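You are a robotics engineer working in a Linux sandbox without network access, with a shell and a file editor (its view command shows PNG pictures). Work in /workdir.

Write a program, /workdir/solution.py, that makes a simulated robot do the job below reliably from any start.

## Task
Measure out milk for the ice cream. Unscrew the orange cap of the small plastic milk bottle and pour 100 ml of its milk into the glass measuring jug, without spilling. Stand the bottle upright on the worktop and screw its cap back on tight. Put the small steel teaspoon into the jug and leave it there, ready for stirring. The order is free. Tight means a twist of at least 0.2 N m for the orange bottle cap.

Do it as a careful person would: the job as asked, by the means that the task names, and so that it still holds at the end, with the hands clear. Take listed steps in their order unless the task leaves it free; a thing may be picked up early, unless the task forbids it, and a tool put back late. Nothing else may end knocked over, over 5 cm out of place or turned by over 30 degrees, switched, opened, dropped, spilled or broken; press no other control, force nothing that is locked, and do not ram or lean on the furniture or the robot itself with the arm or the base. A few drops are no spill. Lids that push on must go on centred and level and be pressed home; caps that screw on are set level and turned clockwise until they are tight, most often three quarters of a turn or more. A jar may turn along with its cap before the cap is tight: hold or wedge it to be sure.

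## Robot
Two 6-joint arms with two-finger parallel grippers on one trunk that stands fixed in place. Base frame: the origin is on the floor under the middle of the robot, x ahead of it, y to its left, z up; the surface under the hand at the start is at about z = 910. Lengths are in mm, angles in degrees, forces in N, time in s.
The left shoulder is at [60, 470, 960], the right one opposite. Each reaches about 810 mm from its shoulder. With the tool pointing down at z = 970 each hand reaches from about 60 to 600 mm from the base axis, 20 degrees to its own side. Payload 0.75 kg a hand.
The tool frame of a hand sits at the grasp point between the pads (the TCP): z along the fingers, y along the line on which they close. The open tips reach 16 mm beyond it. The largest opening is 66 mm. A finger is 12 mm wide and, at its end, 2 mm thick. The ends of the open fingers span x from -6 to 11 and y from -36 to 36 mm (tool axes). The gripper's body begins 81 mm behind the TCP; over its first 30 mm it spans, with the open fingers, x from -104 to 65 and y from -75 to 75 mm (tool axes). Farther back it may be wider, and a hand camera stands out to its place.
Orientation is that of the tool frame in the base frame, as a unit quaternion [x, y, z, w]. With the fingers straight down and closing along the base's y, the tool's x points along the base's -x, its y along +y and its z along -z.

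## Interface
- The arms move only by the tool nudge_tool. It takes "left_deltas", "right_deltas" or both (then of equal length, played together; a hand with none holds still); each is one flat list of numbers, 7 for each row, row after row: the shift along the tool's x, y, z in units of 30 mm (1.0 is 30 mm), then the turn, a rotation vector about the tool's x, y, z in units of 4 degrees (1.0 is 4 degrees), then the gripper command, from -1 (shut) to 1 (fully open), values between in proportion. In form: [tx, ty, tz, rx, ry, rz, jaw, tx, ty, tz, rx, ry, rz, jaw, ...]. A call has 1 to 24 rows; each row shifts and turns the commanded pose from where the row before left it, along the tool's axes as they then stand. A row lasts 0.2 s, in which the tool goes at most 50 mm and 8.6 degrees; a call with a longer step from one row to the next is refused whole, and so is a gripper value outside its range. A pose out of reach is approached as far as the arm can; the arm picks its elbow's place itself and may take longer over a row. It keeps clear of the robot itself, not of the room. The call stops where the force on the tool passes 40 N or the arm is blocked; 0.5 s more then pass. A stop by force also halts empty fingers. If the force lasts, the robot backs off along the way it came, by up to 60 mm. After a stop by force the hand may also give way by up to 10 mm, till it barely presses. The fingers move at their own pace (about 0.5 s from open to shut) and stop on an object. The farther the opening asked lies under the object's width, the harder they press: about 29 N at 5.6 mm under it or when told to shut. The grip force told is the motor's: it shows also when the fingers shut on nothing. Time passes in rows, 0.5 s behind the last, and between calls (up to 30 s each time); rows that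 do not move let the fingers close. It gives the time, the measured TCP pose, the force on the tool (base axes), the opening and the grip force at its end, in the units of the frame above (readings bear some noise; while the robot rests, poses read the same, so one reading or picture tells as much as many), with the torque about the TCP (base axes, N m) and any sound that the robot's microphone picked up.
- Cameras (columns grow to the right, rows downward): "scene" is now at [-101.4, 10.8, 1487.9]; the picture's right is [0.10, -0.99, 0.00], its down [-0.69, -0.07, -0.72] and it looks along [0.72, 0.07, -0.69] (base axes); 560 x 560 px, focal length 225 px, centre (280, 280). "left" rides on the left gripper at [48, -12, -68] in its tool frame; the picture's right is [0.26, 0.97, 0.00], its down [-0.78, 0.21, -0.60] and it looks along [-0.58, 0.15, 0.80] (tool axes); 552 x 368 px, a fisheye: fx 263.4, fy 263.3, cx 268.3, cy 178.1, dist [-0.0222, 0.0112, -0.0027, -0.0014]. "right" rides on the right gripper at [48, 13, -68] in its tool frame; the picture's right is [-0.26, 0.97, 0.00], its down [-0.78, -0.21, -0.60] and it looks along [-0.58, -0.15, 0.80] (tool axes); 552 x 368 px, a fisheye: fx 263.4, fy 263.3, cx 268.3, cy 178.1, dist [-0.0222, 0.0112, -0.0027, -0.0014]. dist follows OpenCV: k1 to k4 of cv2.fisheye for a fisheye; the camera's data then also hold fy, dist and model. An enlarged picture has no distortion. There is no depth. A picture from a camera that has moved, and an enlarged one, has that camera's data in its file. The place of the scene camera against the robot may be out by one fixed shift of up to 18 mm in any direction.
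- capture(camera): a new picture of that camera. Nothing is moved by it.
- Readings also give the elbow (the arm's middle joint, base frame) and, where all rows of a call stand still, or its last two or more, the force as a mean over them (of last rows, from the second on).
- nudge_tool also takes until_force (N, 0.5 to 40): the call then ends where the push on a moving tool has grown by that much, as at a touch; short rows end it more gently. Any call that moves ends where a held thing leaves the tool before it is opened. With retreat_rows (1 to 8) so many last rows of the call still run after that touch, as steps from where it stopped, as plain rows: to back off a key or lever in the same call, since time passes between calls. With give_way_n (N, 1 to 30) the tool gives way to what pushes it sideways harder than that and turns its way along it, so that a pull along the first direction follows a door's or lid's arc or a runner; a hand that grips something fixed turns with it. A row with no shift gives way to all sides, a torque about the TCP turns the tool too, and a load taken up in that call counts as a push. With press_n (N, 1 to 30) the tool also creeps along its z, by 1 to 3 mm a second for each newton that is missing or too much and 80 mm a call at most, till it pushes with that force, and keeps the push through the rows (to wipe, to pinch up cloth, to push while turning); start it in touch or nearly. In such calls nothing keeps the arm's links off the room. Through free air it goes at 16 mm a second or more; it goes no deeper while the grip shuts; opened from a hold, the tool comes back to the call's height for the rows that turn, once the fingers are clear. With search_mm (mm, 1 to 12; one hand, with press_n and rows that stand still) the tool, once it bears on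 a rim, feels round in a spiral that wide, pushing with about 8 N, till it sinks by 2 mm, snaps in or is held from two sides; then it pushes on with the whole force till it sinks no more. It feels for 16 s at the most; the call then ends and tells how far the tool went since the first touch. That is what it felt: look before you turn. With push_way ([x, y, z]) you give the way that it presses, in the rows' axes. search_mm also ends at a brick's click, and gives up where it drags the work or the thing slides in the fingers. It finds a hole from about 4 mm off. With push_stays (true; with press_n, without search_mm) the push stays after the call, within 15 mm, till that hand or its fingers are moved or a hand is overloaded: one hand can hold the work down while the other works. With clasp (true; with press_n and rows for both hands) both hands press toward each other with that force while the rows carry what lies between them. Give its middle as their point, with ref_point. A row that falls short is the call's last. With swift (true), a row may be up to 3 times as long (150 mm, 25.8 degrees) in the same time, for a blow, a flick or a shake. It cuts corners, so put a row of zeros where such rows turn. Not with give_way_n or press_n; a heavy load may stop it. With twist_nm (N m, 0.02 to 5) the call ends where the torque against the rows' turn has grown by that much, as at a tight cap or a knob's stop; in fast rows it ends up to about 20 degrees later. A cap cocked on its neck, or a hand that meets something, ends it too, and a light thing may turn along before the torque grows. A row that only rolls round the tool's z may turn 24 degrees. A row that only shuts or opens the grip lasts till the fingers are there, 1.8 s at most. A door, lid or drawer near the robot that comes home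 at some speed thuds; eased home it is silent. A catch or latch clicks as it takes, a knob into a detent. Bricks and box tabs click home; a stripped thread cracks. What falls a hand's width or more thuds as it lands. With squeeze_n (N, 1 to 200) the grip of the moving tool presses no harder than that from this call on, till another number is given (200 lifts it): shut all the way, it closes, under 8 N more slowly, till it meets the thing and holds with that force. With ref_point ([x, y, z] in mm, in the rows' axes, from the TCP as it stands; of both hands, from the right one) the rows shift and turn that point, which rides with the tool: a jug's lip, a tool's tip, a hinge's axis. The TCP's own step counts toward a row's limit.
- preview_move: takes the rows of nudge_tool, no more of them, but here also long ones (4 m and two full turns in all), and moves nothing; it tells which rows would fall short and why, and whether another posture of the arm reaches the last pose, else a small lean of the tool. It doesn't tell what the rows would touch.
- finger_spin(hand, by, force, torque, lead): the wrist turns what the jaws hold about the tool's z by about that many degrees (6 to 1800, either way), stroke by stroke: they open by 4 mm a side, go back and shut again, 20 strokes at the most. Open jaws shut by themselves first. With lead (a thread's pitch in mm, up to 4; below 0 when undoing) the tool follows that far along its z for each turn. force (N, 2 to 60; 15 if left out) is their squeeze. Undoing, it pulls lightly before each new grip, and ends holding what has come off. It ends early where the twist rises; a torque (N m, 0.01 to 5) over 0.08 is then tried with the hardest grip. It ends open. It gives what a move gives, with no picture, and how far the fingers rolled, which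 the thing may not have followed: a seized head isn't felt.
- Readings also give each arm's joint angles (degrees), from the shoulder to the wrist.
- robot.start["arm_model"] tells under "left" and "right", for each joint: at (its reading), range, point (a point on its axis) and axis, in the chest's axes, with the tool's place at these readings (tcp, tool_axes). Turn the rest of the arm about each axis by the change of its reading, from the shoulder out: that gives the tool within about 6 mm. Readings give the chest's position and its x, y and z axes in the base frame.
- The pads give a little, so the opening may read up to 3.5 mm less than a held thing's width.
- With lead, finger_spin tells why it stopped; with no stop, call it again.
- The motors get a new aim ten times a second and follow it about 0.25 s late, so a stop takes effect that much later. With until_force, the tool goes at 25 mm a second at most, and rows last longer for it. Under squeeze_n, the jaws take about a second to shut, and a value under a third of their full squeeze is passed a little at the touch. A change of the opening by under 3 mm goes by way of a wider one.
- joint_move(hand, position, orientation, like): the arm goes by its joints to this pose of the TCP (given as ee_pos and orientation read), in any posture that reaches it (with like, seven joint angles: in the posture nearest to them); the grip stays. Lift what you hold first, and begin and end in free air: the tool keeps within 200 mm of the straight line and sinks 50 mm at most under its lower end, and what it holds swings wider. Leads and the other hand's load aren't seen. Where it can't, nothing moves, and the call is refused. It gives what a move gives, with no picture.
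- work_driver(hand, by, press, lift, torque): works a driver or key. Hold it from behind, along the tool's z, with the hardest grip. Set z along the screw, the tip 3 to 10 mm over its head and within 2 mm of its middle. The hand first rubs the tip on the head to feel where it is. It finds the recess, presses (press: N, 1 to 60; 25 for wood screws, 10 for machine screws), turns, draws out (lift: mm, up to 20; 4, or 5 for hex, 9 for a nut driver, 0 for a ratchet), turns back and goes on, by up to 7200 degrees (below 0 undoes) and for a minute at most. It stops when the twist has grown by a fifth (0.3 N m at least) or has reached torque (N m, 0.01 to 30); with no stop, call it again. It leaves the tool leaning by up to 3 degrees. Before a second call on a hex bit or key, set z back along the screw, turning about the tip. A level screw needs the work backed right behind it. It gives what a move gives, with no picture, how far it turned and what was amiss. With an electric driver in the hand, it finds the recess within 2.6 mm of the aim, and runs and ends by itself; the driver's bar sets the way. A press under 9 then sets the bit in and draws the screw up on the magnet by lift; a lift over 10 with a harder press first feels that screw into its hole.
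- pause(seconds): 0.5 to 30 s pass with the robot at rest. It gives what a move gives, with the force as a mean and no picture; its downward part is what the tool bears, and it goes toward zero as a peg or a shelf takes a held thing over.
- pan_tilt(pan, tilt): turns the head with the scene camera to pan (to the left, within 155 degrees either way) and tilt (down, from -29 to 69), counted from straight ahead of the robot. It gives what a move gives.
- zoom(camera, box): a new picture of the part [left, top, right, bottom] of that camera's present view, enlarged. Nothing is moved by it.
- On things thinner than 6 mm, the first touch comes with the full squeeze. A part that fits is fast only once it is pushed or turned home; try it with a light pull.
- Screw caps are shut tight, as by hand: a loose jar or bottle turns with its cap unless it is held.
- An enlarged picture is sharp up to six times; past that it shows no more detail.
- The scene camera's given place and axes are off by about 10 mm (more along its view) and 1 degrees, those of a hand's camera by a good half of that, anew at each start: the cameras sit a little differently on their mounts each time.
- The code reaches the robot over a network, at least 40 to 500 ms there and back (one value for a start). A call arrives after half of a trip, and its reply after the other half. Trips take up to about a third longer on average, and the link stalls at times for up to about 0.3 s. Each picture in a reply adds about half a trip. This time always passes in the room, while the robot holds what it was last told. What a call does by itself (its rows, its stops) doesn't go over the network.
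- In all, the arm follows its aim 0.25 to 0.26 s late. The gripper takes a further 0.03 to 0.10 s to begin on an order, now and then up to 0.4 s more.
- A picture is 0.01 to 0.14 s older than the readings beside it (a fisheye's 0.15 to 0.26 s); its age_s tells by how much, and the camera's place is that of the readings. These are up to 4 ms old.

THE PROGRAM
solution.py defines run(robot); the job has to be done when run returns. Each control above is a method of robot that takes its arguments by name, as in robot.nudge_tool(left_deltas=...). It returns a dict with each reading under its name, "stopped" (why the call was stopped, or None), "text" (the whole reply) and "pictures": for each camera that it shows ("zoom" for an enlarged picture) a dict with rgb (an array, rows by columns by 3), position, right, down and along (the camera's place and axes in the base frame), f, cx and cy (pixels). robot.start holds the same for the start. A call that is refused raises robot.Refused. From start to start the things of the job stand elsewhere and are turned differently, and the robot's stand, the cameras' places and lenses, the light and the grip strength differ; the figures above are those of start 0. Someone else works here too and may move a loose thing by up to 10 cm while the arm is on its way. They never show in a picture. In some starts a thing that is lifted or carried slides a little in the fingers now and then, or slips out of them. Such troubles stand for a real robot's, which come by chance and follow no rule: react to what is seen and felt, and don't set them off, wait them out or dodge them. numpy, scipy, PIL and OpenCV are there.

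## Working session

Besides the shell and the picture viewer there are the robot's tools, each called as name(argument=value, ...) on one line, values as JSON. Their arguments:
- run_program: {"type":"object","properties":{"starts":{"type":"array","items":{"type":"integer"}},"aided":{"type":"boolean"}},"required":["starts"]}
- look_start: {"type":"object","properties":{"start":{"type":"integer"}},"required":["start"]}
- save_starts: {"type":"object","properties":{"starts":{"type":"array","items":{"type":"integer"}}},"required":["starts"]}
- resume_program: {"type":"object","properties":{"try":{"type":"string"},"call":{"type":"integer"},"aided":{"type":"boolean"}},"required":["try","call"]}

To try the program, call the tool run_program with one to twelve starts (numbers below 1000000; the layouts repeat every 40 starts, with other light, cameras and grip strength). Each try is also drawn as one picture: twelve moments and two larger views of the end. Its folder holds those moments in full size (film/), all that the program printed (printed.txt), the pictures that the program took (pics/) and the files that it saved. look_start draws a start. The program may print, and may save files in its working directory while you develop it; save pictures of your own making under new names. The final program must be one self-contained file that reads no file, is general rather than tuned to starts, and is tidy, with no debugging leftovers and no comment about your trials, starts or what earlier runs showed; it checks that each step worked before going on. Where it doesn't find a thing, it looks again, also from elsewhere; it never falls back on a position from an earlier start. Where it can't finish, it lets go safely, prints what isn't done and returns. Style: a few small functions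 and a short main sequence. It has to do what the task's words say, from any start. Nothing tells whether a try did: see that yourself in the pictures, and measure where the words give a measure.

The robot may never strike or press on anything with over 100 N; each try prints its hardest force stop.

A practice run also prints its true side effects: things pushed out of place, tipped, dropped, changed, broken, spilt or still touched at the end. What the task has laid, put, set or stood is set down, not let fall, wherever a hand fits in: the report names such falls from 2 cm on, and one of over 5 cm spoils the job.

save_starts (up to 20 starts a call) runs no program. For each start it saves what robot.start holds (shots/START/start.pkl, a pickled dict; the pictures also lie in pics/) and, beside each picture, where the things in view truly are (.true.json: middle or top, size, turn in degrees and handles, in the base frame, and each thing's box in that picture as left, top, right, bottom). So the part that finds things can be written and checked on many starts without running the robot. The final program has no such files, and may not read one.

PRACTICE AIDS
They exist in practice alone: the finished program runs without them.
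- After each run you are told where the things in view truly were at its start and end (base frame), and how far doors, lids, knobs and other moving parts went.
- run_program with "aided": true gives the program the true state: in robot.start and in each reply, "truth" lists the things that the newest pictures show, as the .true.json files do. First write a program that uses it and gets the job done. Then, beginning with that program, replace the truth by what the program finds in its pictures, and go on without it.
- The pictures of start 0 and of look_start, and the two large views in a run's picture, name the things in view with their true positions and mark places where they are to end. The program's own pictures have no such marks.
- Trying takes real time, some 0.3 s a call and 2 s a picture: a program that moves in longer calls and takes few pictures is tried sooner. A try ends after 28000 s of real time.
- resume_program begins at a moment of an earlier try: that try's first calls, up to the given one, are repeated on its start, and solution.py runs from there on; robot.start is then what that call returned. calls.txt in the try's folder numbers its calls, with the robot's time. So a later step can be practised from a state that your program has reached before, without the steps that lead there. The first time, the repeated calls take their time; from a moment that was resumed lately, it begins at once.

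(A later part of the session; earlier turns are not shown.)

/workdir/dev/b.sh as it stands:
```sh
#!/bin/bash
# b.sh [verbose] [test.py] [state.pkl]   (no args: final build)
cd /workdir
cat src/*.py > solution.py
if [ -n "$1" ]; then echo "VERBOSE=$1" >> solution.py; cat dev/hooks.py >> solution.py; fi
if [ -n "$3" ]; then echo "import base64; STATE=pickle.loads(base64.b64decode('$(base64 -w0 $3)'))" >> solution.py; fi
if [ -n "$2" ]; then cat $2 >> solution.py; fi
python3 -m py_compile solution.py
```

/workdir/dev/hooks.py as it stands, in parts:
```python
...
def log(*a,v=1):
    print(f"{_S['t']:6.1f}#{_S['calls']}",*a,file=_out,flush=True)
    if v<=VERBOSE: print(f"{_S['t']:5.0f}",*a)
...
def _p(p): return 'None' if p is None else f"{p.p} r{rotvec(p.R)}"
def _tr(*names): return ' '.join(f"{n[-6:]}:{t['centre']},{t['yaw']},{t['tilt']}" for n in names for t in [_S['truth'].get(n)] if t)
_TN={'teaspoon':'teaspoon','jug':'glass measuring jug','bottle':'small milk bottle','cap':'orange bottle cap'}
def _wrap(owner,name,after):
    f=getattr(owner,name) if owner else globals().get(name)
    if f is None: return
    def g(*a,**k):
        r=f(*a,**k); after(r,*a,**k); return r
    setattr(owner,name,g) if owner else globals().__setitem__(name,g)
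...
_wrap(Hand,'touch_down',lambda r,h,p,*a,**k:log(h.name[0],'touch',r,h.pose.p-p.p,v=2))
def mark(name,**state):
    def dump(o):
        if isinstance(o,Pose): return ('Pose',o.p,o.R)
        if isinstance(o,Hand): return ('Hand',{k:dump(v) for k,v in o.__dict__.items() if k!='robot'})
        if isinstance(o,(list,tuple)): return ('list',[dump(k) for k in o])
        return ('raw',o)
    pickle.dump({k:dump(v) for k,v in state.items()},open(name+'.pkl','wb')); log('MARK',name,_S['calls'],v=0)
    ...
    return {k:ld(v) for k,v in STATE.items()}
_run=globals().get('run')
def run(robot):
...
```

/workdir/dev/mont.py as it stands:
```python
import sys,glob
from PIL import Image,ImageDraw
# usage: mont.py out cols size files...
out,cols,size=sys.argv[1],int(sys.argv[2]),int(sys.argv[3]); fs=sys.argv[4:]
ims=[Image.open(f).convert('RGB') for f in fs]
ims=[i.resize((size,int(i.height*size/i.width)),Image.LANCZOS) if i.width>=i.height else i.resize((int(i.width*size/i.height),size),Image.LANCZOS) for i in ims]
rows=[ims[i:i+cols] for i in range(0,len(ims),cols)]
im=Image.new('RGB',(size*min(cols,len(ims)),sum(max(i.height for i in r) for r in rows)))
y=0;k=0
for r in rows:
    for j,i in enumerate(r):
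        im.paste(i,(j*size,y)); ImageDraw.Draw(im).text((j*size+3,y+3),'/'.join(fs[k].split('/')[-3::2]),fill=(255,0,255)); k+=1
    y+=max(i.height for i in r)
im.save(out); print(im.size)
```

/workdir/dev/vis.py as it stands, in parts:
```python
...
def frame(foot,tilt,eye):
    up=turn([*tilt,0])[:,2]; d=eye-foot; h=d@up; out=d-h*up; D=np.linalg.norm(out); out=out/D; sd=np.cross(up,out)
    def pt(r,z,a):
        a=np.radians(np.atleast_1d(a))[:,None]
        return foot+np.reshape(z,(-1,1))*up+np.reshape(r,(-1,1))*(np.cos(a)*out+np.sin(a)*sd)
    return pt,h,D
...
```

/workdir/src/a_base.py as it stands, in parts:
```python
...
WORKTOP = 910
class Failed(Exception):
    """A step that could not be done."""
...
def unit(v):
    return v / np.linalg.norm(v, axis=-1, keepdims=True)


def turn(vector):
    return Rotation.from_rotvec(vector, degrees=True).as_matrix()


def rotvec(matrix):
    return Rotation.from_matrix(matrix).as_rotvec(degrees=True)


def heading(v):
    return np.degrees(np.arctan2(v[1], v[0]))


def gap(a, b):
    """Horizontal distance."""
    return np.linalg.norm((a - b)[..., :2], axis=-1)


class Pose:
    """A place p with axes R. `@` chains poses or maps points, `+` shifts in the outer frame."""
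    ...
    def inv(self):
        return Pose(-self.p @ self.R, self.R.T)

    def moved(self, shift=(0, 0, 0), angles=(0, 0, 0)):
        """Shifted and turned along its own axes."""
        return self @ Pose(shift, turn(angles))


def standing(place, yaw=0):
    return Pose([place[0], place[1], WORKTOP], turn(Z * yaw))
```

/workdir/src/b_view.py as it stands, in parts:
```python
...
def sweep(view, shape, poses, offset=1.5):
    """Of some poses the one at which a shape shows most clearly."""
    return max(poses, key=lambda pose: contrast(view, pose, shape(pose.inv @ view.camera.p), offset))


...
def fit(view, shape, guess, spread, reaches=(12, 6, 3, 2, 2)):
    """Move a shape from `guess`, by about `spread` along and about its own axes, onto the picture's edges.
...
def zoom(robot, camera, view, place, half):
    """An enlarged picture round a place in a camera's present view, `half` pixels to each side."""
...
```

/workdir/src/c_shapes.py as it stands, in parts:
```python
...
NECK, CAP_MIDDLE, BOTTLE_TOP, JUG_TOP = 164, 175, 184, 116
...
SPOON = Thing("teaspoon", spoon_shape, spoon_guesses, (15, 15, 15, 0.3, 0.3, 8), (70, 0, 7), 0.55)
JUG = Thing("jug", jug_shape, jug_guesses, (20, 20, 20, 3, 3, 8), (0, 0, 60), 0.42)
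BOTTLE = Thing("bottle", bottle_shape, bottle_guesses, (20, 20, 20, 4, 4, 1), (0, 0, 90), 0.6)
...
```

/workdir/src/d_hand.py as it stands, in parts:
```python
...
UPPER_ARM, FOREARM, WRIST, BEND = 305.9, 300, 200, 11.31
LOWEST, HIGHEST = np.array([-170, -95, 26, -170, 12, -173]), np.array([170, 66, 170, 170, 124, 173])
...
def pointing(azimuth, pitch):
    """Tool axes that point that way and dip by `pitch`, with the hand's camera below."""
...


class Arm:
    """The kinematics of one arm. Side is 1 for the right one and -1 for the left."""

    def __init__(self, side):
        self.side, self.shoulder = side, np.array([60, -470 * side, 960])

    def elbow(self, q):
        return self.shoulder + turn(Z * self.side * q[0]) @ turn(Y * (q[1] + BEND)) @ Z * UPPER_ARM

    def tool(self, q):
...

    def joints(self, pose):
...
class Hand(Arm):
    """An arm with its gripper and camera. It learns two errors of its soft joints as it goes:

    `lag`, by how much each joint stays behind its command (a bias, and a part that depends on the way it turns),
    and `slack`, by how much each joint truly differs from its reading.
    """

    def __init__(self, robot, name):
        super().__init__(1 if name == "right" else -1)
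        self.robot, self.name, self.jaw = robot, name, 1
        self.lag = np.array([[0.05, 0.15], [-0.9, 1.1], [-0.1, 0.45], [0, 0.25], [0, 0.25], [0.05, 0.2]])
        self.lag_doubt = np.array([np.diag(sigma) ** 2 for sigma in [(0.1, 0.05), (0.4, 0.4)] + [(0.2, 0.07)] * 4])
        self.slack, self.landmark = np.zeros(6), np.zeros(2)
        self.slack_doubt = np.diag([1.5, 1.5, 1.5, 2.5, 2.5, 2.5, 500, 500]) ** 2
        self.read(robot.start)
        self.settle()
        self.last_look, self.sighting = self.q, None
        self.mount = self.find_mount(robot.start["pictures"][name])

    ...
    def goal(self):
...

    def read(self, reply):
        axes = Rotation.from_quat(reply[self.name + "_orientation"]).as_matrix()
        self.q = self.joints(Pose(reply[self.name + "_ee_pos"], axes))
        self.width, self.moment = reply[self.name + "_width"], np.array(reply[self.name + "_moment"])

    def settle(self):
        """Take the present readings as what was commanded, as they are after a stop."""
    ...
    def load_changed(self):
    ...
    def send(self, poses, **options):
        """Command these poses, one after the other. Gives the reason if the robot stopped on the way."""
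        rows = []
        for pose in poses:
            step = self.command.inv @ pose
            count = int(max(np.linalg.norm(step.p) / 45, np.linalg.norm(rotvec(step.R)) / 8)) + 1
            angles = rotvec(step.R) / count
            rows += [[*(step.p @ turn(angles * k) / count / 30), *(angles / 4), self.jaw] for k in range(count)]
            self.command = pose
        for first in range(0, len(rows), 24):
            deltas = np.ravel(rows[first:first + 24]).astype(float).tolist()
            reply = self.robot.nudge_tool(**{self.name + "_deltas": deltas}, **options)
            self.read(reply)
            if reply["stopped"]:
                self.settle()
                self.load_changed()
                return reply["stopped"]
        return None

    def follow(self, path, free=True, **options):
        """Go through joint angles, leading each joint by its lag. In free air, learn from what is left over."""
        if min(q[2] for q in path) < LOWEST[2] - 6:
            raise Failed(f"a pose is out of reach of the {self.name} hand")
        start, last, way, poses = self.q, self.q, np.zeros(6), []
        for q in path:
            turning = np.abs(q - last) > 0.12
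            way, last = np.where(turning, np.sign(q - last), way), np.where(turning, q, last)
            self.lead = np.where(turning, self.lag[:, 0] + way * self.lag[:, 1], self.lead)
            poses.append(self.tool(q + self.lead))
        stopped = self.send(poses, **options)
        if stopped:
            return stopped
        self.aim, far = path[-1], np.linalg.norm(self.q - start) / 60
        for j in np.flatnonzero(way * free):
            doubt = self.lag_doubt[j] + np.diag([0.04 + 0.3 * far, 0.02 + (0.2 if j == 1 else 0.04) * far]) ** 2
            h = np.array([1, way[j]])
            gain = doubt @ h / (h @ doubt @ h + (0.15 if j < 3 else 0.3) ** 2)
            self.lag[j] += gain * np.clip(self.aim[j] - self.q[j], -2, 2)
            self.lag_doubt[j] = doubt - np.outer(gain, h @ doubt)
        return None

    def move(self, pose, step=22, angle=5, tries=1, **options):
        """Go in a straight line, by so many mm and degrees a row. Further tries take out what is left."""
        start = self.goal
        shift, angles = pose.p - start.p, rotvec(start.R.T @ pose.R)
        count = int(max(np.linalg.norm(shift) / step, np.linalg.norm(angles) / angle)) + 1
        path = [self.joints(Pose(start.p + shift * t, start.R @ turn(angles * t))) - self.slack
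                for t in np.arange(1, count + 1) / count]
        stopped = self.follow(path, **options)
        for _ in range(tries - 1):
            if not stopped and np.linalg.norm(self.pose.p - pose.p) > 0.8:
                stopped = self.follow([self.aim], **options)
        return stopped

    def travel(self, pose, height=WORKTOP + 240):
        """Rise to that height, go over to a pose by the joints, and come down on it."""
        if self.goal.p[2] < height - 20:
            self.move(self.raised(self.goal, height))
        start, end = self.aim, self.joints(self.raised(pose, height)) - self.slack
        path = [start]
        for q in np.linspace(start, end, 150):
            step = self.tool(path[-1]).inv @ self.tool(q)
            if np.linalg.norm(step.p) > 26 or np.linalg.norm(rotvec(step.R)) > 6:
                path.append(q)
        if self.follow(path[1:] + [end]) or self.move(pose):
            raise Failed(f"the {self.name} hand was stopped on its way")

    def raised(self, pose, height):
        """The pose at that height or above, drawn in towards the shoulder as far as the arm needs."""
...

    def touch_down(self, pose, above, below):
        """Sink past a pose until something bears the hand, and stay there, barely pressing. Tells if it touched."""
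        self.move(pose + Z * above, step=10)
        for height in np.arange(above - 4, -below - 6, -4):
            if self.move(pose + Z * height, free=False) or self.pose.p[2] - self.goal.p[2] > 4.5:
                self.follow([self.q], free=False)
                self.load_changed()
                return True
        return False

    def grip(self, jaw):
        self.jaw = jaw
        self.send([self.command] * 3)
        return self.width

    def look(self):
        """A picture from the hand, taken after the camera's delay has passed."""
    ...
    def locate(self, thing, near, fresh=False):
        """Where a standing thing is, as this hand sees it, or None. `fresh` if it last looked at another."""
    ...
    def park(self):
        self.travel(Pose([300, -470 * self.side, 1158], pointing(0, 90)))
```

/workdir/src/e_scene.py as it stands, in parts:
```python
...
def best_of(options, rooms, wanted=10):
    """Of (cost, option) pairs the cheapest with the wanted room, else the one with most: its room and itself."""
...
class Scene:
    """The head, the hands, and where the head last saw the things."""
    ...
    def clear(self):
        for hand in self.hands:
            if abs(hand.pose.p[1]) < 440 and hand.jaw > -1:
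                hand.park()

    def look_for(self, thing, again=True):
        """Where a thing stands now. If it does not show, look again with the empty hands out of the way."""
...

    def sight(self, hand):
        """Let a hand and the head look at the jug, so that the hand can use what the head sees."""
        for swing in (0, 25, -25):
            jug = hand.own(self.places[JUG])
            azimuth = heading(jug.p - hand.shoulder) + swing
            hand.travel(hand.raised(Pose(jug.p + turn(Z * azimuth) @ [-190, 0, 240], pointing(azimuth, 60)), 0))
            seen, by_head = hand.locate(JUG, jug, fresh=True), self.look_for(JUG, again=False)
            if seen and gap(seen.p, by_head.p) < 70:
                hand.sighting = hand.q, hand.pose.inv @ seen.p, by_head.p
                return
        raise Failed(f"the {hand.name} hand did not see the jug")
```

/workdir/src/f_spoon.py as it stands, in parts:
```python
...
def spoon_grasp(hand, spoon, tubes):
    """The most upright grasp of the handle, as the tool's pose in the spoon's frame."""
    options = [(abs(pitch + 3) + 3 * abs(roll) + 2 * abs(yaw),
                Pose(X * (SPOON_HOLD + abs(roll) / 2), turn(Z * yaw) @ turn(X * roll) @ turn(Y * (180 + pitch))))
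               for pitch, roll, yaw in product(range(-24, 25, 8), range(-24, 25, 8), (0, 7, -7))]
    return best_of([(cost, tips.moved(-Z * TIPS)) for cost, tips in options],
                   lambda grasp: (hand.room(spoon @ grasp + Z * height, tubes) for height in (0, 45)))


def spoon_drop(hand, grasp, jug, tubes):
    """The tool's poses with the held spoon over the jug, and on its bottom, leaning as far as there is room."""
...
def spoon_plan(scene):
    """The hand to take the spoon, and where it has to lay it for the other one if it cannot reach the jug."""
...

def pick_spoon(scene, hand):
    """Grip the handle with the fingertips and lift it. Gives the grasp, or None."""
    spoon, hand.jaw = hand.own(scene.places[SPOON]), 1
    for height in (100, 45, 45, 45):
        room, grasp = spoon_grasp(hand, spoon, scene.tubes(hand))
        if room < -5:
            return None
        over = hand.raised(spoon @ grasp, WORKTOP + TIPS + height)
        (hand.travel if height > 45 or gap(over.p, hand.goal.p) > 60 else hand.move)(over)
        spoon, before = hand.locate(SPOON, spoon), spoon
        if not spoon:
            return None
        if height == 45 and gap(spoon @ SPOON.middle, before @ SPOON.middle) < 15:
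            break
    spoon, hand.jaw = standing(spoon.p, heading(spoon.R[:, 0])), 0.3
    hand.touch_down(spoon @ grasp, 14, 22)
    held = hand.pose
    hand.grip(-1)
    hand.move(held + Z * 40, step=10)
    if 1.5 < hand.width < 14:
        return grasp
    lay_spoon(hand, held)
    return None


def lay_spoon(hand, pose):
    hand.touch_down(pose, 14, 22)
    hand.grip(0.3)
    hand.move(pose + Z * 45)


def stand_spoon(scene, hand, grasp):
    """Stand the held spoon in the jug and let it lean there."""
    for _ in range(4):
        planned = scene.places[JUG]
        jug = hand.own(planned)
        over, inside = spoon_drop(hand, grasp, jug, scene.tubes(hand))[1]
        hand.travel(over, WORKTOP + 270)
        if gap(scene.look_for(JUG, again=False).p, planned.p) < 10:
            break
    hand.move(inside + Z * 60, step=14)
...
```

```bash
cd /workdir
python3 - <<'E'
import re
p='src/a_base.py'; s=open(p).read()
s=s.replace('''def standing(place, yaw=0):''','''def between(start, end, count):
    """Evenly spaced poses on the straight way from one pose to another, the last included."""
    shift, angles = end.p - start.p, rotvec(start.R.T @ end.R)
    return [Pose(start.p + shift * t, start.R @ turn(angles * t)) for t in np.arange(1, count + 1) / count]


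def steps(start, end, step, angle):
    """How many steps of so many mm and degrees lie between two poses."""
    way = start.inv @ end
    return int(max(np.linalg.norm(way.p) / step, np.linalg.norm(rotvec(way.R)) / angle)) + 1


def standing(place, yaw=0):''')
open(p,'w').write(s)
p='src/d_hand.py'; s=open(p).read()
s=s.replace('''            step = self.command.inv @ pose
            count = int(max(np.linalg.norm(step.p) / 45, np.linalg.norm(rotvec(step.R)) / 8)) + 1
            angles = rotvec(step.R) / count
            rows += [[*(step.p @ turn(angles * k) / count / 30), *(angles / 4), self.jaw] for k in range(count)]
            self.command = pose
''','''            for command in between(self.command, pose, steps(self.command, pose, 45, 8)):
                step, self.command = self.command.inv @ command, command
                rows.append([*(step.p / 30), *(rotvec(step.R) / 4), self.jaw])
''')
s=s.replace('''        if min(q[2] for q in path) < LOWEST[2] - 6:
            raise Failed(f"a pose is out of reach of the {self.name} hand")
''','')
s=s.replace('''            poses.append(self.tool(q + self.lead))''','''            poses.append(self.tool(np.clip(q + self.lead, LOWEST - 5, HIGHEST + 1.5)))''')
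a=s.index('        start = self.goal\n'); b=s.index('        stopped = self.follow(path, **options)')
s=s[:a]+'''        path = [self.angles(each) for each in between(self.goal, pose, steps(self.goal, pose, step, angle))]
'''+s[b:]
a=s.index('    def travel('); b=s.index('    def touch_down(')
s=s[:a]+'''    def travel(self, pose, height=250):
        """Rise to that height over the worktop, go over to a pose by the joints, and come down on it."""
        if self.goal.p[2] < WORKTOP + height - 20:
            self.go(raised(self.goal, height))
        path = [self.aim]
        for q in np.linspace(self.aim, self.angles(raised(pose, height)), 150):
            if steps(self.tool(path[-1]), self.tool(q), 26, 6) > 1:
                path.append(q)
        if self.follow(path[1:] + [q]):
            raise Failed(f"the {self.name} hand was stopped on its way")
        if pose.p[2] < WORKTOP + height:
            self.go(pose)

    def go(self, pose, **options):
        """Like `move`, where nothing may be in the way."""
        if self.move(pose, **options):
            raise Failed(f"the {self.name} hand was stopped on its way")

'''+s[b:]
s=s.replace('''    def read(self, reply):''','''    def angles(self, pose):
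        """The joint readings for a pose, which is drawn in towards the shoulder as far as the arm needs."""
        while (self.joints(pose) - self.slack)[2] < LOWEST[2] - 3:
            pose = pose + 2 * unit((self.shoulder - pose @ (-Z * WRIST)) * [1, 1, 0.2])
        return np.clip(self.joints(pose) - self.slack, LOWEST - 3, HIGHEST + 0.5)

    def read(self, reply):''')
s=s.replace('''class Arm:
''','''def raised(pose, height):
    return pose + Z * max(WORKTOP + height - pose.p[2], 0)


class Arm:
''')
s=s.replace('''        self.last_look, self.sighting = self.q, None
''','''        self.last_look, self.sighting, self.seat = self.q, None, None
''')
s=s.replace('''    and `slack`, by how much each joint truly differs from its reading.
''','''    and `slack`, by how much each joint truly differs from its reading. `seat` is a held thing's pose in the tool frame.
''')
s=s.replace('''    def grip(self, jaw):
        self.jaw = jaw
''','''    def grip(self, jaw):
        self.jaw, self.seat = jaw, None
''')
s=s.replace('''        self.travel(Pose([300, -470 * self.side, 1158], pointing(0, 90)))''','''        self.travel(Pose([300, -470 * self.side, WORKTOP + 250], pointing(0, 90)))''')
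open(p,'w').write(s)

p='src/e_scene.py'; s=open(p).read()
a=s.index('    def sight(')
s=s[:a]+'''    def compare(self, hand, thing):
        """A thing as a hand sees it, or None. The head looks too, so that the hand can use what the head sees."""
        seen = hand.locate(thing, hand.own(self.places[thing]), fresh=True)
        if seen and not hand.sighting:
            by_head = self.look_for(thing, again=False)
            if gap(seen.p, by_head.p) < 70:
                hand.sighting = hand.q, hand.pose.inv @ seen.p, by_head.p
        return seen

    def sight(self, hand):
        """Take a hand to where it sees the jug, unless it has been compared with the head before."""
        for swing in (0, 25, -25):
            if not hand.sighting:
                jug = self.places[JUG].p
                azimuth = heading(jug - hand.shoulder) + swing
                hand.travel(Pose(jug + turn(Z * azimuth) @ [-190, 0, 250], pointing(azimuth, 60)))
                self.compare(hand, JUG)
        if not hand.sighting:
            raise Failed(f"the {hand.name} hand did not see the jug")


def retry(step, *arguments, tries=4):
    """Do a step, and begin it anew where it fails."""
    for _ in range(tries - 1):
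        try:
            return step(*arguments)
        except Failed as reason:
            print(f"Trying again, as {reason}.")
    return step(*arguments)


'''
s=s.replace('''        for hand in self.hands:
            if abs(hand.pose.p[1]) < 440 and hand.jaw > -1:
                hand.park()''','''        """Open and park the hands that hold nothing."""
        for hand in self.hands:
            if abs(hand.pose.p[1]) < 440 and not hand.seat:
                hand.jaw = 1
                hand.park()''')
open(p,'w').write(s)

p='src/f_spoon.py'; s=open(p).read()
s=s.replace('''lambda grasp: (hand.room(spoon @ grasp + Z * height, tubes) for height in (0, 45)))''','''lambda grasp: (hand.room((spoon @ grasp).moved(-Z * back), tubes) for back in (0, 45)))''')
a=s.index('def pick_spoon(')
s=s[:a]+'''def pick_spoon(scene, hand):
    """Grip the handle with the fingertips and lift it."""
    spoon = hand.own(scene.places[SPOON])
    for back in (100, 45, 45, 45):
        room, grasp = spoon_grasp(hand, spoon, scene.tubes(hand))
        if room < -5:
            raise Failed("there is no room to grip the teaspoon")
        over = (spoon @ grasp).moved([back / 5, 0, -back])
        (hand.travel if back > 45 or gap(over.p, hand.goal.p) > 70 else hand.go)(over)
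        spoon, before = hand.locate(SPOON, spoon), spoon
        if not spoon:
            raise Failed("the hand did not see the teaspoon")
        if back == 45 and gap(spoon @ SPOON.middle, before @ SPOON.middle) < 15:
            break
    pose, hand.jaw = standing(spoon.p, heading(spoon.R[:, 0])) @ grasp, 0.3
    hand.touch_down(pose, 14, 22)
    hand.grip(-1)
    if hand.move(hand.pose + Z * 40, step=10) or not 1.5 < hand.width < 14:
        lay_down(hand, pose)
        raise Failed("the teaspoon was not in the fingers")
    hand.seat = grasp.inv


def lay_down(hand, pose, jaw=0.3):
    hand.touch_down(pose, 14, 22)
    hand.grip(jaw)
    hand.move(pose.moved(-Z * 45))


def stand_spoon(scene, hand):
    """Stand the held spoon in the jug and let it lean there."""
    for _ in range(4):
        planned = scene.places[JUG]
        jug = hand.own(planned)
        over, inside = spoon_drop(hand, hand.seat.inv, jug, scene.tubes(hand))[1]
        hand.travel(over, 270)
        if gap(scene.look_for(JUG, again=False).p, planned.p) < 10:
            break
    hand.go(inside + Z * 60, step=14)
    seen, share = fit(hand.look(), jug_shape, jug, (8, 8, 8, 0.2, 0.2, 3), (20, 12, 6, 3, 2))
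    if share > 0.25:
        over, inside = over + (seen.p - jug.p), inside + (seen.p - jug.p)
    hand.go(inside + Z * 20, step=12)
    hand.go(inside + Z * 2, step=6)
    if hand.width < 1.5:
        raise Failed("the teaspoon slipped away")
    hand.grip(0)
    hand.move(inside.moved(-Z * 15) + Z * 20, step=8)
    hand.move(over.moved(-Z * 15))


def put_spoon_in_jug(scene):
    for _ in range(3):
        scene.clear()
        scene.look_for(JUG), scene.look_for(BOTTLE), scene.look_for(SPOON)
        hand, relay = spoon_plan(scene)
        scene.sight(hand)
        pick_spoon(scene, hand)
        if not relay:
            return stand_spoon(scene, hand)
        pose = hand.own(relay) @ hand.seat.inv
        hand.travel(pose + Z * 30)
        lay_down(hand, pose)
    raise Failed("no hand can take the teaspoon to the jug")


'''
open(p,'w').write(s)
p='src/d_hand.py'; s=open(p).read()
s=s.replace('''            if reply["stopped"]:
                self.settle()
''','''            if reply["stopped"]:
                self.seat = self.seat if self.width > 1.5 else None
                self.settle()
''')
open(p,'w').write(s)
E
cat > src/g_bottle.py <<'E'
# ---------------------------------------------------------------- holding the bottle

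GRIP_HEIGHT, GRIP_PITCH, CARRY_HEIGHT, ROLL = 68, 12, 140, 160
SIDE_GRIP = Pose(Z * GRIP_HEIGHT, pointing(0, GRIP_PITCH))


def side_grasp(hand, place, tubes, backs=(0, 80, 170)):
    """The tool's pose round the bottle's label. It points a little forward of the arm, so that the wrist stays bent."""
    ahead = heading(place - hand.shoulder)
    options = [(abs(swing - 22), standing(place, ahead - hand.side * swing) @ SIDE_GRIP) for swing in range(16, 77, 6)]
    return best_of(options, lambda grasp: (hand.room(grasp.moved(-Z * back), tubes) for back in backs))


def top_grasp(hand, place, roll):
    """The tool's pose on the cap, rolled clockwise."""
    return Pose(standing(place) @ (Z * (CAP_MIDDLE + 7)), pointing(heading(place - hand.shoulder) - roll, 90))


def workplace(scene, pourer, helper):
    """A free place where one hand can hold the bottle from the side while the other turns its cap."""
    tubes = scene.tubes(pourer, bottle=False)

    def rooms(place):
        yield helper.room(top_grasp(helper, place, 0) + Z * 20, tubes)
        yield from (side_grasp(hand, place, tubes)[0] for hand in (pourer, helper))
        yield from (gap(place, foot) - radius - wall - 60 for foot, radius, wall, _ in tubes)

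    options = [(abs(x - 380) + abs(y - 170) / 2, standing([x, -helper.side * y]).p)
               for x, y in product((355, 380, 405, 430), range(110, 261, 30))]
    return best_of(options, rooms)[1]


def take_bottle(scene, hand):
    """Close a hand round the standing bottle, looking at it again and again on the way."""
    bottle = hand.own(scene.look_for(BOTTLE))
    for back in (170, 170, 100, 60, 40):
        room, grasp = side_grasp(hand, bottle.p, scene.tubes(hand, bottle=False))
        if room < -5:
            raise Failed(f"the {hand.name} hand has no room to grip the bottle")
        if gap(hand.goal.p, grasp.moved(-Z * back).p) > 110:
            hand.travel(grasp.moved(-Z * back))
        hand.go(grasp.moved(-Z * back), tries=3 if back < 100 else 1)
        bottle, before = scene.compare(hand, BOTTLE) if back == 170 else hand.locate(BOTTLE, bottle), bottle
        if not bottle or back < 170 and gap(bottle.p, before.p) > 20:
            hand.go(grasp.moved(-Z * 170))
            raise Failed("the bottle was not where it had been")
    grasp = standing(bottle.p, heading(grasp.R[:, 2])) @ SIDE_GRIP
    hand.go(grasp.moved(-Z * 32), tries=3)
    if hand.move(grasp.moved(Z * 2), step=8) or not close_on_bottle(hand):
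        release_bottle(hand)
        raise Failed("the bottle was not in the fingers")


def close_on_bottle(hand):
    if not 54 < hand.grip(-1) < 63:
        return False
    hand.seat = hand.pose.inv @ standing(hand.pose.p, heading(hand.pose.R[:, 2]))
    return check_seat(hand)


def check_seat(hand):
    """Look how the bottle sits in the fingers. Tells if they still hold it well by its label."""
    view = hand.look()
    guess = sweep(view, held_bottle_shape, [(hand.pose @ hand.seat).moved(Z * z) for z in range(-75, 10)], 3)
    bottle, share = fit(view, held_bottle_shape, guess, (4, 1, 4, 0.5, 3, 0.01))
    if share > 0.25:
        hand.seat = hand.pose.inv @ bottle
    return hand.width > 54 and hand.seat.inv.p[2] < GRIP_HEIGHT + 10


def release_bottle(hand):
    hand.grip(1)
    hand.move(hand.goal.moved(-Z * 50), step=8)
    hand.move(hand.goal.moved(-Z * 120))


def stand_bottle(hand, place):
    """Lower the held bottle upright onto a place below it."""
    pose = standing(place, heading(hand.goal.R[:, 2])) @ hand.seat.inv
    hand.move(pose + Z * 30, step=14)
    hand.touch_down(pose, 12, 40)


def carry_bottle(hand, pose=None):
    """Lift the held bottle higher than the jug. Where it slides in the fingers, it is stood down again."""
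    start = hand.pose
    hand.load_changed()
    for height in (30, CARRY_HEIGHT):
        stopped = hand.move(start + Z * height, step=8 if height < 50 else 16)
        if not hand.seat or not check_seat(hand) or stopped:
            if hand.seat:
                stand_bottle(hand, (start @ hand.seat).p)
            release_bottle(hand)
            raise Failed("the bottle slid in the fingers")


def fetch_bottle(scene, pourer, helper):
    """End with the bottle standing at the workplace, in the pourer's grip."""
    scene.look_for(JUG)
    place, bottle = workplace(scene, pourer, helper), scene.look_for(BOTTLE).p
    rooms = {hand: side_grasp(hand, hand.own(standing(bottle)).p, scene.tubes(hand, bottle=False))[0]
             for hand in (pourer, helper)}
    hand = pourer if rooms[pourer] > min(5, rooms[helper]) else helper
    take_bottle(scene, hand)
    if gap(scene.places[BOTTLE].p, place) > 20:
        carry_bottle(hand)
        bring_bottle(scene, hand, place)
    if hand is helper or not close_on_bottle(hand):
        release_bottle(hand)
        scene.clear()
        take_bottle(scene, pourer)
    return place


def bring_bottle(scene, hand, place):
    """Carry the lifted bottle to a place that the head gave, stand it there and open the fingers."""
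    own = hand.own(standing(place)).p
    grasp = side_grasp(hand, own, scene.tubes(hand, bottle=False))[1]
    hand.go(grasp @ SIDE_GRIP.inv @ hand.seat.inv + Z * CARRY_HEIGHT, step=18, angle=4)
    check_seat(hand)
    stand_bottle(hand, own)
    hand.grip(1)
    scene.places[BOTTLE] = standing(place)


E
cat > src/h_cap.py <<'E'
# ---------------------------------------------------------------- the cap

Fitting = namedtuple("Fitting", "bottle cap")


def twist(hand, cap, angles, rise=0, **options):
    """Roll the held cap clockwise from the pose `cap` through some angles, rising evenly."""
    poses = [cap.moved(Z * rise * k / len(angles), -Z * angle) @ hand.seat.inv for k, angle in enumerate(angles)]
    return hand.follow([hand.angles(pose) for pose in poses], free=False, **options)


def check_cap(hand, view):
    """Look how the cap sits in the fingers."""
    guess = sweep(view, cap_shape, [hand.pose @ hand.seat + Z * z for z in np.arange(-12, 5, 0.5)])
    cap, share = fit(view, cap_shape, guess, (3, 1, 3, 0.01, 0.01, 0.01))
    if not 34 < hand.width < 44 or share < 0.3:
        raise Failed("the cap was not in the fingers")
    hand.seat = hand.pose.inv @ cap


def find_neck(hand, bottle, cap, depth):
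    """Hold the cap up beside its pose `cap` and look past it at the neck. Gives the bottle's pose."""
    hand.go((cap @ hand.seat.inv).moved([-25, 0, -38]), step=12, tries=2)
    view = hand.look()
    check_cap(hand, view)
    view = zoom(hand.robot, hand.name, view, bottle @ (Z * NECK), 80)
    guess = sweep(view, neck_shape, [bottle + [x, y, 0] for x, y in product(np.arange(-15, 15.1, 1.5), repeat=2)], 6)
    bottle, share = fit(view, neck_shape, guess, (3, 3, depth, 0.01, 0.01, 0.01), (12, 6, 3, 3))
    if share < 0.25:
        raise Failed("the bottle's neck was not seen")
    return bottle


def unscrew(scene, hand):
    """Take the cap off. Gives the poses in which the bottle and the cap came apart."""
    bottle = hand.own(scene.places[BOTTLE])
    for roll in (-40, 40):
        (hand.travel if roll < 0 else hand.go)(top_grasp(hand, bottle.p, roll).moved([65, 0, -55]))
        bottle = hand.locate(BOTTLE, bottle, fresh=roll < 0)
        if not bottle:
            raise Failed("the hand did not see the cap")
    grasp = top_grasp(hand, bottle.p, ROLL)
    hand.go(grasp + Z * 45, angle=7)
    hand.go(grasp + Z * 28, step=8, tries=2)
    hand.go(grasp, step=6, tries=2)
    hand.grip(-1)
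    hand.seat = hand.pose.inv @ bottle
    check_cap(hand, hand.look())
    cap = hand.pose @ hand.seat
    twist(hand, cap, np.arange(0, -2 * ROLL - 1, -5), rise=4)
    apart = hand.pose
    hand.move(apart + Z * 8, step=3, free=False)
    if hand.pose.p[2] - apart.p[2] < 4:
        raise Failed("the cap did not come off")
    hand.go(apart + Z * 25, step=8)
    bottle = find_neck(hand, standing((apart @ hand.seat).p), apart @ hand.seat, 3)
    return Fitting(bottle, apart @ hand.seat)


def screw_on(hand, fitting):
    """Set the held cap on the neck as it came off, and turn it until it is tight."""
    bottle = find_neck(hand, fitting.bottle, fitting.cap, 0.01)
    cap = fitting.cap + (bottle.p - fitting.bottle.p)
    seated = cap @ hand.seat.inv
    hand.go(seated + Z * 24, step=10)
    hand.go(seated + Z * 16, step=4, tries=3)
    hand.move(seated - Z * 3, step=3, free=False)
    if hand.pose.p[2] - seated.p[2] > 5:
        hand.go(seated + Z * 25, step=6)
        raise Failed("the cap caught on the rim")
    start = hand.q[5]
    stopped = twist(hand, cap - Z * 0 if False else cap + Z * -3, np.arange(0, 2 * ROLL + 1, 4), rise=-3, twist_nm=0.3)
    turned = abs(hand.q[5] - start)
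    hand.send([hand.command.moved(angles=Z * 0.6 * k) for k in range(1, 5)])
    return stopped, turned, hand.moment[2]


E
cat > src/i_pour.py <<'E'
# ---------------------------------------------------------------- pouring

def tipping(hand, jug, azimuth, tilt):
    """The tool's pose with the held bottle beside the jug and higher than its rim, tipped towards it."""
    label = standing(jug.p, azimuth).moved([0, -130 * hand.side, JUG_TOP + np.interp(tilt, [0, 60], [90, 62])])
    return label.moved(angles=-X * hand.side * tilt).moved(-Z * GRIP_HEIGHT) @ hand.seat.inv


def pouring_azimuth(hand, jug, tubes):
    azimuths = heading(jug.p - hand.shoulder) - hand.side * np.arange(30, 81, 5)
    return best_of([(abs(azimuth - 12), azimuth) for azimuth in azimuths],
                   lambda azimuth: (hand.room(tipping(hand, jug, azimuth, tilt), tubes) for tilt in (0, 50, 90)))[1]


E
cat > dev/u2.py <<'E'
def test(robot):
    scene=Scene(robot); scene.look_for(JUG); scene.look_for(BOTTLE)
    if not globals().get('NOSPOON'): retry(put_spoon_in_jug,scene)
    scene.clear()
    pourer,helper=sorted(scene.hands,key=lambda h:gap(h.shoulder,scene.places[JUG].p))
    place=retry(fetch_bottle,scene,pourer,helper); log('place',place,pourer.name,v=0)
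    fitting=unscrew(scene,helper); log('fitting',fitting.cap.p-fitting.bottle.p,_tr(*_TN.values()),v=0)
    helper.park()
    mark('m1',scene=scene,fitting=fitting,place=place)
    carry_bottle(pourer); h=pourer
    jug=h.own(scene.look_for(JUG)); az=pouring_azimuth(h,jug,scene.tubes(h,False))
    h.go(tipping(h,jug,az,0),step=18,angle=4); check_seat(h); log('pour',az,_tr(*_TN.values()))
    h.go(tipping(h,jug,az,30),angle=3); h.go(tipping(h,jug,az,55),angle=3); scene.look_for(JUG,again=False)
    for t in (66,69,72,74,76,78):
        h.go(tipping(h,jug,az,t),angle=1.5); robot.pause(seconds=3); h.look(); log('tilt',t,_tr('small milk bottle'))
        h.go(tipping(h,jug,az,t-12),angle=2); robot.pause(seconds=3); scene.head.zoom(scene.places[JUG]@JUG.middle)
    h.go(tipping(h,jug,az,30),angle=3); h.go(tipping(h,jug,az,0),angle=3)
    bring_bottle(scene,h,place); log('closed',close_on_bottle(h))
    mark('m2',scene=scene,fitting=fitting,place=place)
    helper.travel((fitting.cap@helper.seat.inv).moved([-25,0,-38]))
    log('screw',retry(screw_on,helper,fitting),_tr(*_TN.values()),v=0)
    helper.grip(1); helper.go(helper.goal+Z*40,step=10); scene.clear(); release_bottle(pourer); scene.clear(); scene.look_for(JUG); scene.look_for(BOTTLE)
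E
python3 - <<'E'
p='/workdir/dev/hooks.py'; s=open(p).read()
a=s.index('def mark('); b=s.index("_run=globals()")
s=s[:a]+'''import io
class _Pk(pickle.Pickler):
    def persistent_id(s,o):
        if isinstance(o,Spy): return 'robot'
        if isinstance(o,Thing): return 'T'+o.name
        if isinstance(o,type) and o.__name__ in('Pose','Hand','Scene','Head','View','Fitting'): return 'C'+o.__name__
    def reducer_override(s,o):
        if isinstance(o,View): return (View,(),{'camera':o.camera,'f':o.f,'centre':o.centre,'lens':o.lens,'shape':o.rgb.shape},) if 0 else (object.__new__ and _new,(View,),{'camera':o.camera,'f':o.f,'centre':o.centre,'lens':o.lens,'rgb':np.zeros(o.rgb.shape[:2]+(0,))})
        if isinstance(o,Fitting): return (Fitting,tuple(o))
        if isinstance(o,(Pose,Hand,Scene,Head)): return (_new,(type(o),),o.__dict__)
        return NotImplemented
import copyreg
_new=copyreg.__newobj__ if 0 else __import__('operator').methodcaller and None
def mark(name,**state):
    memo={}
    def dump(o):
        if isinstance(o,Spy): return ('robot',)
        if isinstance(o,Thing): return ('thing',o.name)
        if isinstance(o,View): return ('obj','View',{'camera':dump(o.camera),**{k:('raw',getattr(o,k)) for k in('f','centre','lens')},'rgb':('raw',np.zeros(o.rgb.shape[:2]+(0,)))})
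        if isinstance(o,(Pose,Hand,Scene,Head)): return ('obj',type(o).__name__,{k:dump(v) for k,v in o.__dict__.items()})
        if isinstance(o,tuple) and hasattr(o,'_fields'): return ('named',type(o).__name__,[dump(k) for k in o])
        if isinstance(o,(list,tuple)): return ('list',[dump(k) for k in o])
        if isinstance(o,dict): return ('dict',[(dump(k),dump(v)) for k,v in o.items()])
        return ('raw',o)
    pickle.dump({k:dump(v) for k,v in state.items()},open(name+'.pkl','wb')); log('MARK',name,_S['calls'],v=1)
def restore(robot):
    def ld(o):
        if o[0]=='robot': return robot
        if o[0]=='thing': return {t.name:t for t in(SPOON,JUG,BOTTLE)}[o[1]]
        if o[0]=='list': return [ld(k) for k in o[1]]
        if o[0]=='named': return globals()[o[1]](*map(ld,o[2]))
        if o[0]=='dict': return {ld(k):ld(v) for k,v in o[1]}
        if o[0]=='obj':
            h=object.__new__(globals()[o[1]]); h.__dict__.update({k:ld(v) for k,v in o[2].items()}); return h
        return o[1]
    return {k:ld(v) for k,v in STATE.items()}
'''+s[b:]
a=s.index('import io\nclass _Pk'); b=s.index('def mark(')
s=s[:a]+s[b:]
s+='''
_wrap(None,'check_seat',lambda r,h:log(h.name[0],'seat',r,h.width,_p(h.seat.inv@SIDE_GRIP.inv) if 0 else (h.seat.inv.p,rotvec(h.seat.inv.R@SIDE_GRIP.R.T)),_tr('small milk bottle'),v=1))
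_wrap(None,'check_cap',lambda r,h,v:log(h.name[0],'capseat',h.width,h.seat@(Z*CAP_MIDDLE),_tr('orange bottle cap','small milk bottle'),v=1))
'''
open(p,'w').write(s)
E
sed -i 's/cap - Z \* 0 if False else cap + Z \* -3/cap + Z * -3/' src/h_cap.py; dev/b.sh 1 dev/u2.py && echo ok
```

```text
ok
```

run_program(starts=[0,26,39], aided=true)

```text
start 0: the program ran to its end; ended at 124 s after 101 calls; force stops 0; side effects: none; picture: runs/028_start0/film.png
truly, at the start (base frame, mm): small milk bottle middle [647.0, -234.0, 1000.0], turned -5.0 degrees; glass measuring jug middle [625.0, 109.0, 968.0], turned -84.0 degrees; quartz worktop top [630.0, -40.0, 910.0], turned -90.0 degrees; teaspoon middle [464.0, 175.0, 917.0], turned -118.0 degrees; steel pot middle [661.0, 466.0, 1000.0], turned -64.0 degrees; orange bottle cap middle [647.0, -234.0, 1085.0], turned -5.0 degrees; top left drawer unit drawer middle [472.0, 622.0, 779.0], slid to 0.0 (shut 0.0, open 475.0)
truly, at the end (base frame, mm): small milk bottle middle [647.0, -234.0, 1000.0], turned -5.0 degrees; glass measuring jug middle [623.0, 109.0, 968.0], turned -85.0 degrees; quartz worktop top [630.0, -40.0, 910.0], turned -90.0 degrees; teaspoon middle [627.0, 80.0, 957.0], turned 119.0 degrees; orange bottle cap middle [647.0, -234.0, 1085.0], turned -5.0 degrees; sealed sugar pouch middle [843.0, -203.0, 1033.0], turned -132.0 degrees; latex finger cot middle [766.0, 1.0, 916.0], turned -28.0 degrees; steel pot middle [661.0, 466.0, 1000.0], turned -64.0 degrees
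truly, parts that move: top left drawer unit drawer slides from 0 (shut) to 475 (open) mm: 0 at the start, 0 to 0 on the way, 0 at the end
Trying again, as the bottle was not where it had been.
Trying again, as the bottle was not where it had been.
Trying again, as the bottle was not where it had been.
  124 Traceback (most recent call last):
  File "solution.py", line 1120, in run
    try: (globals().get('test') or _run)(Spy(robot))
         ~~~~~~~~~~~~~~~~~~~~~~~~~~~~~~~^^^^^^^^^^^^
  File "solution.py", line 1132, in test
    place=retry(fetch_bottle,scene,pourer,helper); log('place',place,pourer.name,v=0)
  File "solution.py", line 709, in retry
    return step(*arguments)
  File "solution.py", line 934, in fetch_bottle
    take_bottle(scene, hand)
    ~~~~~~~~~~~^^^^^^^^^^^^^
  File "solution.py", line 876, in take_bottle
    raise Failed("the bottle was not where it had been")
<run_path>.Failed: the bottle was not where it had been

start 26: the program ran to its end; ended at 197 s after 134 calls; force stops 0; side effects: none; picture: runs/028_start26/film.png
truly, at the start (base frame, mm): small milk bottle middle [414.0, -201.0, 1000.0], turned -76.0 degrees; glass measuring jug middle [580.0, -64.0, 968.0], turned 11.0 degrees; quartz worktop top [630.0, -40.0, 910.0], turned -90.0 degrees; teaspoon middle [377.0, 169.0, 917.0], turned -104.0 degrees; orange bottle cap middle [414.0, -201.0, 1085.0], turned -76.0 degrees; steel pot middle [661.0, 466.0, 1000.0], turned -64.0 degrees; black pot trivet middle [620.0, 550.0, 919.0], turned -90.0 degrees; top left drawer unit drawer middle [472.0, 622.0, 779.0], slid to 0.0 (shut 0.0, open 475.0)
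truly, at the end (base frame, mm): small milk bottle middle [414.0, -201.0, 1000.0], turned -76.0 degrees; glass measuring jug middle [580.0, -64.0, 968.0], turned 11.0 degrees; quartz worktop top [630.0, -40.0, 910.0], turned -90.0 degrees; teaspoon middle [608.0, -55.0, 957.0], turned -122.0 degrees; orange bottle cap middle [414.0, -201.0, 1085.0], turned -76.0 degrees; steel pot middle [661.0, 466.0, 1000.0], turned -64.0 degrees; black pot trivet middle [620.0, 550.0, 919.0], turned -90.0 degrees
truly, parts that move: top left drawer unit drawer slides from 0 (shut) to 475 (open) mm: 0 at the start, 0 to 0 on the way, 0 at the end; left base cupboard door turns from 0 (shut) to 108 (open) degrees: 0 at the start, 0 to 0 on the way, 0 at the end
Trying again, as the bottle was not where it had been.
Trying again, as the bottle was not where it had been.
Trying again, as the bottle was not where it had been.
  197 Traceback (most recent call last):
  File "solution.py", line 1120, in run
    try: (globals().get('test') or _run)(Spy(robot))
         ~~~~~~~~~~~~~~~~~~~~~~~~~~~~~~~^^^^^^^^^^^^
  File "solution.py", line 1132, in test
    place=retry(fetch_bottle,scene,pourer,helper); log('place',place,pourer.name,v=0)
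  File "solution.py", line 709, in retry
    return step(*arguments)
  File "solution.py", line 934, in fetch_bottle
    take_bottle(scene, hand)
    ~~~~~~~~~~~^^^^^^^^^^^^^
  File "solution.py", line 876, in take_bottle
    raise Failed("the bottle was not where it had been")
<run_path>.Failed: the bottle was not where it had been

start 39: the program ran to its end; ended at 145 s after 109 calls; force stops 0; side effects: none; picture: runs/028_start39/film.png
truly, at the start (base frame, mm): small milk bottle middle [597.0, -42.0, 1000.0], turned -43.0 degrees; glass measuring jug middle [566.0, 149.0, 968.0], turned -89.0 degrees; quartz worktop top [630.0, 60.0, 910.0], turned -90.0 degrees; teaspoon middle [424.0, 124.0, 917.0], turned 101.0 degrees; steel pot middle [661.0, 566.0, 1000.0], turned -64.0 degrees; top right drawer unit drawer middle [472.0, -606.0, 779.0], slid to 0.0 (shut 0.0, open 475.0)
truly, at the end (base frame, mm): small milk bottle middle [597.0, -42.0, 1000.0], turned -43.0 degrees; glass measuring jug middle [566.0, 149.0, 968.0], turned -89.0 degrees; quartz worktop top [630.0, 60.0, 910.0], turned -90.0 degrees; teaspoon middle [569.0, 121.0, 958.0], turned 126.0 degrees; orange bottle cap middle [597.0, -42.0, 1085.0], turned -43.0 degrees; latex finger cot middle [766.0, 101.0, 916.0], turned -28.0 degrees; sealed sugar pouch middle [843.0, -103.0, 1033.0], turned -132.0 degrees; top right drawer unit drawer middle [472.0, -606.0, 779.0], slid to 0.0 (shut 0.0, open 475.0)
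truly, parts that move: top right drawer unit drawer slides from 0 (shut) to 475 (open) mm: 0 at the start, 0 to 0 on the way, 0 at the end; left base cupboard door turns from 0 (shut) to 108 (open) degrees: 0 at the start, 0 to 0 on the way, 0 at the end
Trying again, as the hand did not see the teaspoon.
Trying again, as the bottle was not where it had been.
Trying again, as the bottle was not where it had been.
Trying again, as the bottle was not where it had been.
  145 Traceback (most recent call last):
  File "solution.py", line 1120, in run
    try: (globals().get('test') or _run)(Spy(robot))
         ~~~~~~~~~~~~~~~~~~~~~~~~~~~~~~~^^^^^^^^^^^^
  File "solution.py", line 1132, in test
    place=retry(fetch_bottle,scene,pourer,helper); log('place',place,pourer.name,v=0)
  File "solution.py", line 709, in retry
    return step(*arguments)
  File "solution.py", line 934, in fetch_bottle
    take_bottle(scene, hand)
    ~~~~~~~~~~~^^^^^^^^^^^^^
  File "solution.py", line 876, in take_bottle
    raise Failed("the bottle was not where it had been")
<run_path>.Failed: the bottle was not where it had been
```

```bash
cd /workdir; for s in 0 39; do grep -E "find bottle|slack|find teas" runs/028_start$s/log.txt | cut -c1-200 | head -22; echo; done; cd runs/028_start0; python3 /workdir/dev/mont.py /tmp/m.png 3 520 $(ls f*_bottle.jpg | sed -n 4,9p)
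```

```text
   1.5#11 find bottle 0.81 [ 642.3 -239.7  904.5] r[0.3 0.6 0. ] bottle:[647.0, -234.0, 1000.0],-5.0,0
   1.5#13 find bottle 0.8 [ 642.4 -239.7  904.5] r[ 0.3  0.6 -0.1] bottle:[647.0, -234.0, 1000.0],-5.0,0
   1.5#16 find teaspoon 0.75 [490.  237.1 901.2] r[  -0.1    0.2 -116.7] aspoon:[464.0, 175.0, 917.0],-118.0,0
  19.5#18 l slack [ 0.  -0.3 -0.3 -0.1 -0.9 -0.1] [636.5  96.7]
  26.5#22 find teaspoon 0.79 [494.2 219.6 884.5] r[   0.1    0.1 -114.3] aspoon:[464.0, 175.0, 917.0],-118.0,0
  29.8#24 find teaspoon 0.71 [499.6 235.  906.5] r[  -0.4   -0.  -114.9] aspoon:[464.0, 175.0, 917.0],-118.0,0
  32.5#26 find teaspoon 0.78 [500.9 237.9 905.6] r[  -0.3    0.1 -114.7] aspoon:[464.0, 175.0, 917.0],-118.0,0
  72.3#49 find bottle 0.8 [ 642.9 -239.8  904. ] r[ 0.3  0.7 -0. ] bottle:[647.0, -234.0, 1000.0],-5.0,0
  72.3#50 find bottle 0.8 [ 642.7 -239.8  904.2] r[ 0.3  0.6 -0.1] bottle:[647.0, -234.0, 1000.0],-5.0,0
  81.4#54 find bottle 0.75 [ 665.2 -257.9  919.6] r[ 1.  -0.9 -0. ] bottle:[647.0, -234.0, 1000.0],-5.0,0
  81.4#54 r slack [-0.   0.5  0.4  0.  -0.3 -0.4] [ 662.8 -259.2]
  81.4#55 find bottle 0.79 [ 643.2 -239.9  903.7] r[ 0.4  0.7 -0.1] bottle:[647.0, -234.0, 1000.0],-5.0,0
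  83.9#57 find bottle 0.77 [ 661.  -256.7  909.7] r[0.1 0.2 0. ] bottle:[647.0, -234.0, 1000.0],-5.0,0
  83.9#57 r slack [ 0.   0.5  0.4 -0.  -0.2 -0.4] [ 661.5 -256.6]
  86.1#59 find bottle 0.7 [ 663.8 -255.3  910.8] r[-0.3 -0.9  0. ] bottle:[647.0, -234.0, 1000.0],-5.0,0
  86.1#59 r slack [ 0.   0.6  0.3 -0.4 -0.7 -0.3] [ 662.2 -251.9]
  89.8#63 find bottle 0 None bottle:[647.0, -234.0, 1000.0],-5.0,0
  92.1#66 find bottle 0.8 [ 642.4 -239.7  904.4] r[ 0.3  0.6 -0. ] bottle:[647.0, -234.0, 1000.0],-5.0,0
  92.1#67 find bottle 0.79 [ 642.6 -239.8  904.3] r[ 0.3  0.6 -0.1] bottle:[647.0, -234.0, 1000.0],-5.0,0
  94.2#69 find bottle 0.75 [ 662.8 -253.3  910. ] r[ 0.2  0.2 -0. ] bottle:[647.0, -234.0, 1000.0],-5.0,0
  94.2#69 r slack [ 0.   0.6  0.3 -0.4 -0.7 -0.3] [ 663.  -253.7]
  95.8#71 find bottle 0.76 [ 661.9 -253.6  908.4] r[-0.   0.3  0. ] bottle:[647.0, -234.0, 1000.0],-5.0,0

   1.5#11 find bottle 0.77 [617.6 -41.3 904.1] r[0.  0.6 0.2] bottle:[597.0, -42.0, 1000.0],-43.0,0
   1.5#13 find bottle 0.78 [617.5 -41.4 904.2] r[0.  0.6 0.1] bottle:[597.0, -42.0, 1000.0],-43.0,0
   1.5#16 find teaspoon 0.71 [450.5  58.4 901.2] r[ 0.1  0.1 97. ] aspoon:[424.0, 124.0, 917.0],101.0,0
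  20.0#18 r slack [-0.  -0.1 -0.2  1.7 -0.5  1. ] [567.7 128.3]
  26.3#22 find teaspoon 0.8 [434.4  67.1 908.3] r[ 0.3 -0.1 99.7] aspoon:[424.0, 124.0, 917.0],101.0,0
  29.2#24 find teaspoon 0.38 [605.2 296.3 888.8] r[  -0.1   -0.1 -118. ] aspoon:[349.0, 147.0, 917.0],97.0,18
  38.1#28 find bottle 0.78 [617.6 -41.5 904.1] r[-0.   0.6  0.1] bottle:[597.0, -42.0, 1000.0],-43.0,0
  38.1#29 find teaspoon 0.7 [366.7  79.3 908.5] r[-0.1  0.2 92.9] aspoon:[349.0, 147.0, 917.0],97.0,18
  43.4#31 l slack [-0.   0.3  0.3 -2.2  0.7 -1.1] [570.9 133.5]
  52.6#35 find teaspoon 0.72 [358.9  84.5 902.5] r[ 0.2 -0.1 97.7] aspoon:[349.0, 147.0, 917.0],97.0,18
  55.9#37 find teaspoon 0.66 [357.1  83.8 904.5] r[ 0.3 -0.1 97.7] aspoon:[349.0, 147.0, 917.0],97.0,18
  92.9#61 find bottle 0.8 [618.  -41.6 903.7] r[-0.   0.6  0.1] bottle:[597.0, -42.0, 1000.0],-43.0,0
  92.9#62 find bottle 0.79 [617.5 -41.5 904.2] r[-0.   0.6  0.1] bottle:[597.0, -42.0, 1000.0],-43.0,0
 102.3#66 find bottle 0.76 [599.6 -46.1 909.7] r[-0.6  0.3  0.1] bottle:[597.0, -42.0, 1000.0],-43.0,0
 102.3#66 l slack [-0.   0.3  0.4 -2.2  0.9 -1.7] [600.2 -43.8]
 104.1#68 find bottle 0.8 [597.8 -43.9 909.3] r[-0.   0.5  0. ] bottle:[597.0, -42.0, 1000.0],-43.0,0
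 104.1#68 l slack [ 0.   0.4  0.3 -2.2  1.1 -1.8] [599.2 -43.6]
 106.4#70 find bottle 0.75 [595.4 -40.6 908.7] r[0.3 0.8 0. ] bottle:[597.0, -42.0, 1000.0],-43.0,0
 106.4#70 l slack [-0.   0.2  0.4 -2.   1.4 -1.8] [598.5 -39.9]
 108.4#72 find bottle 0 None bottle:[597.0, -42.0, 1000.0],-43.0,0
 110.8#75 find bottle 0.72 [618.8 -41.9 903.2] r[-0.1  0.6  0.1] bottle:[597.0, -42.0, 1000.0],-43.0,0
 110.8#76 find bottle 0.75 [617.6 -41.5 903.9] r[-0.   0.7  0. ] bottle:[597.0, -42.0, 1000.0],-43.0,0

(1560, 866)
```

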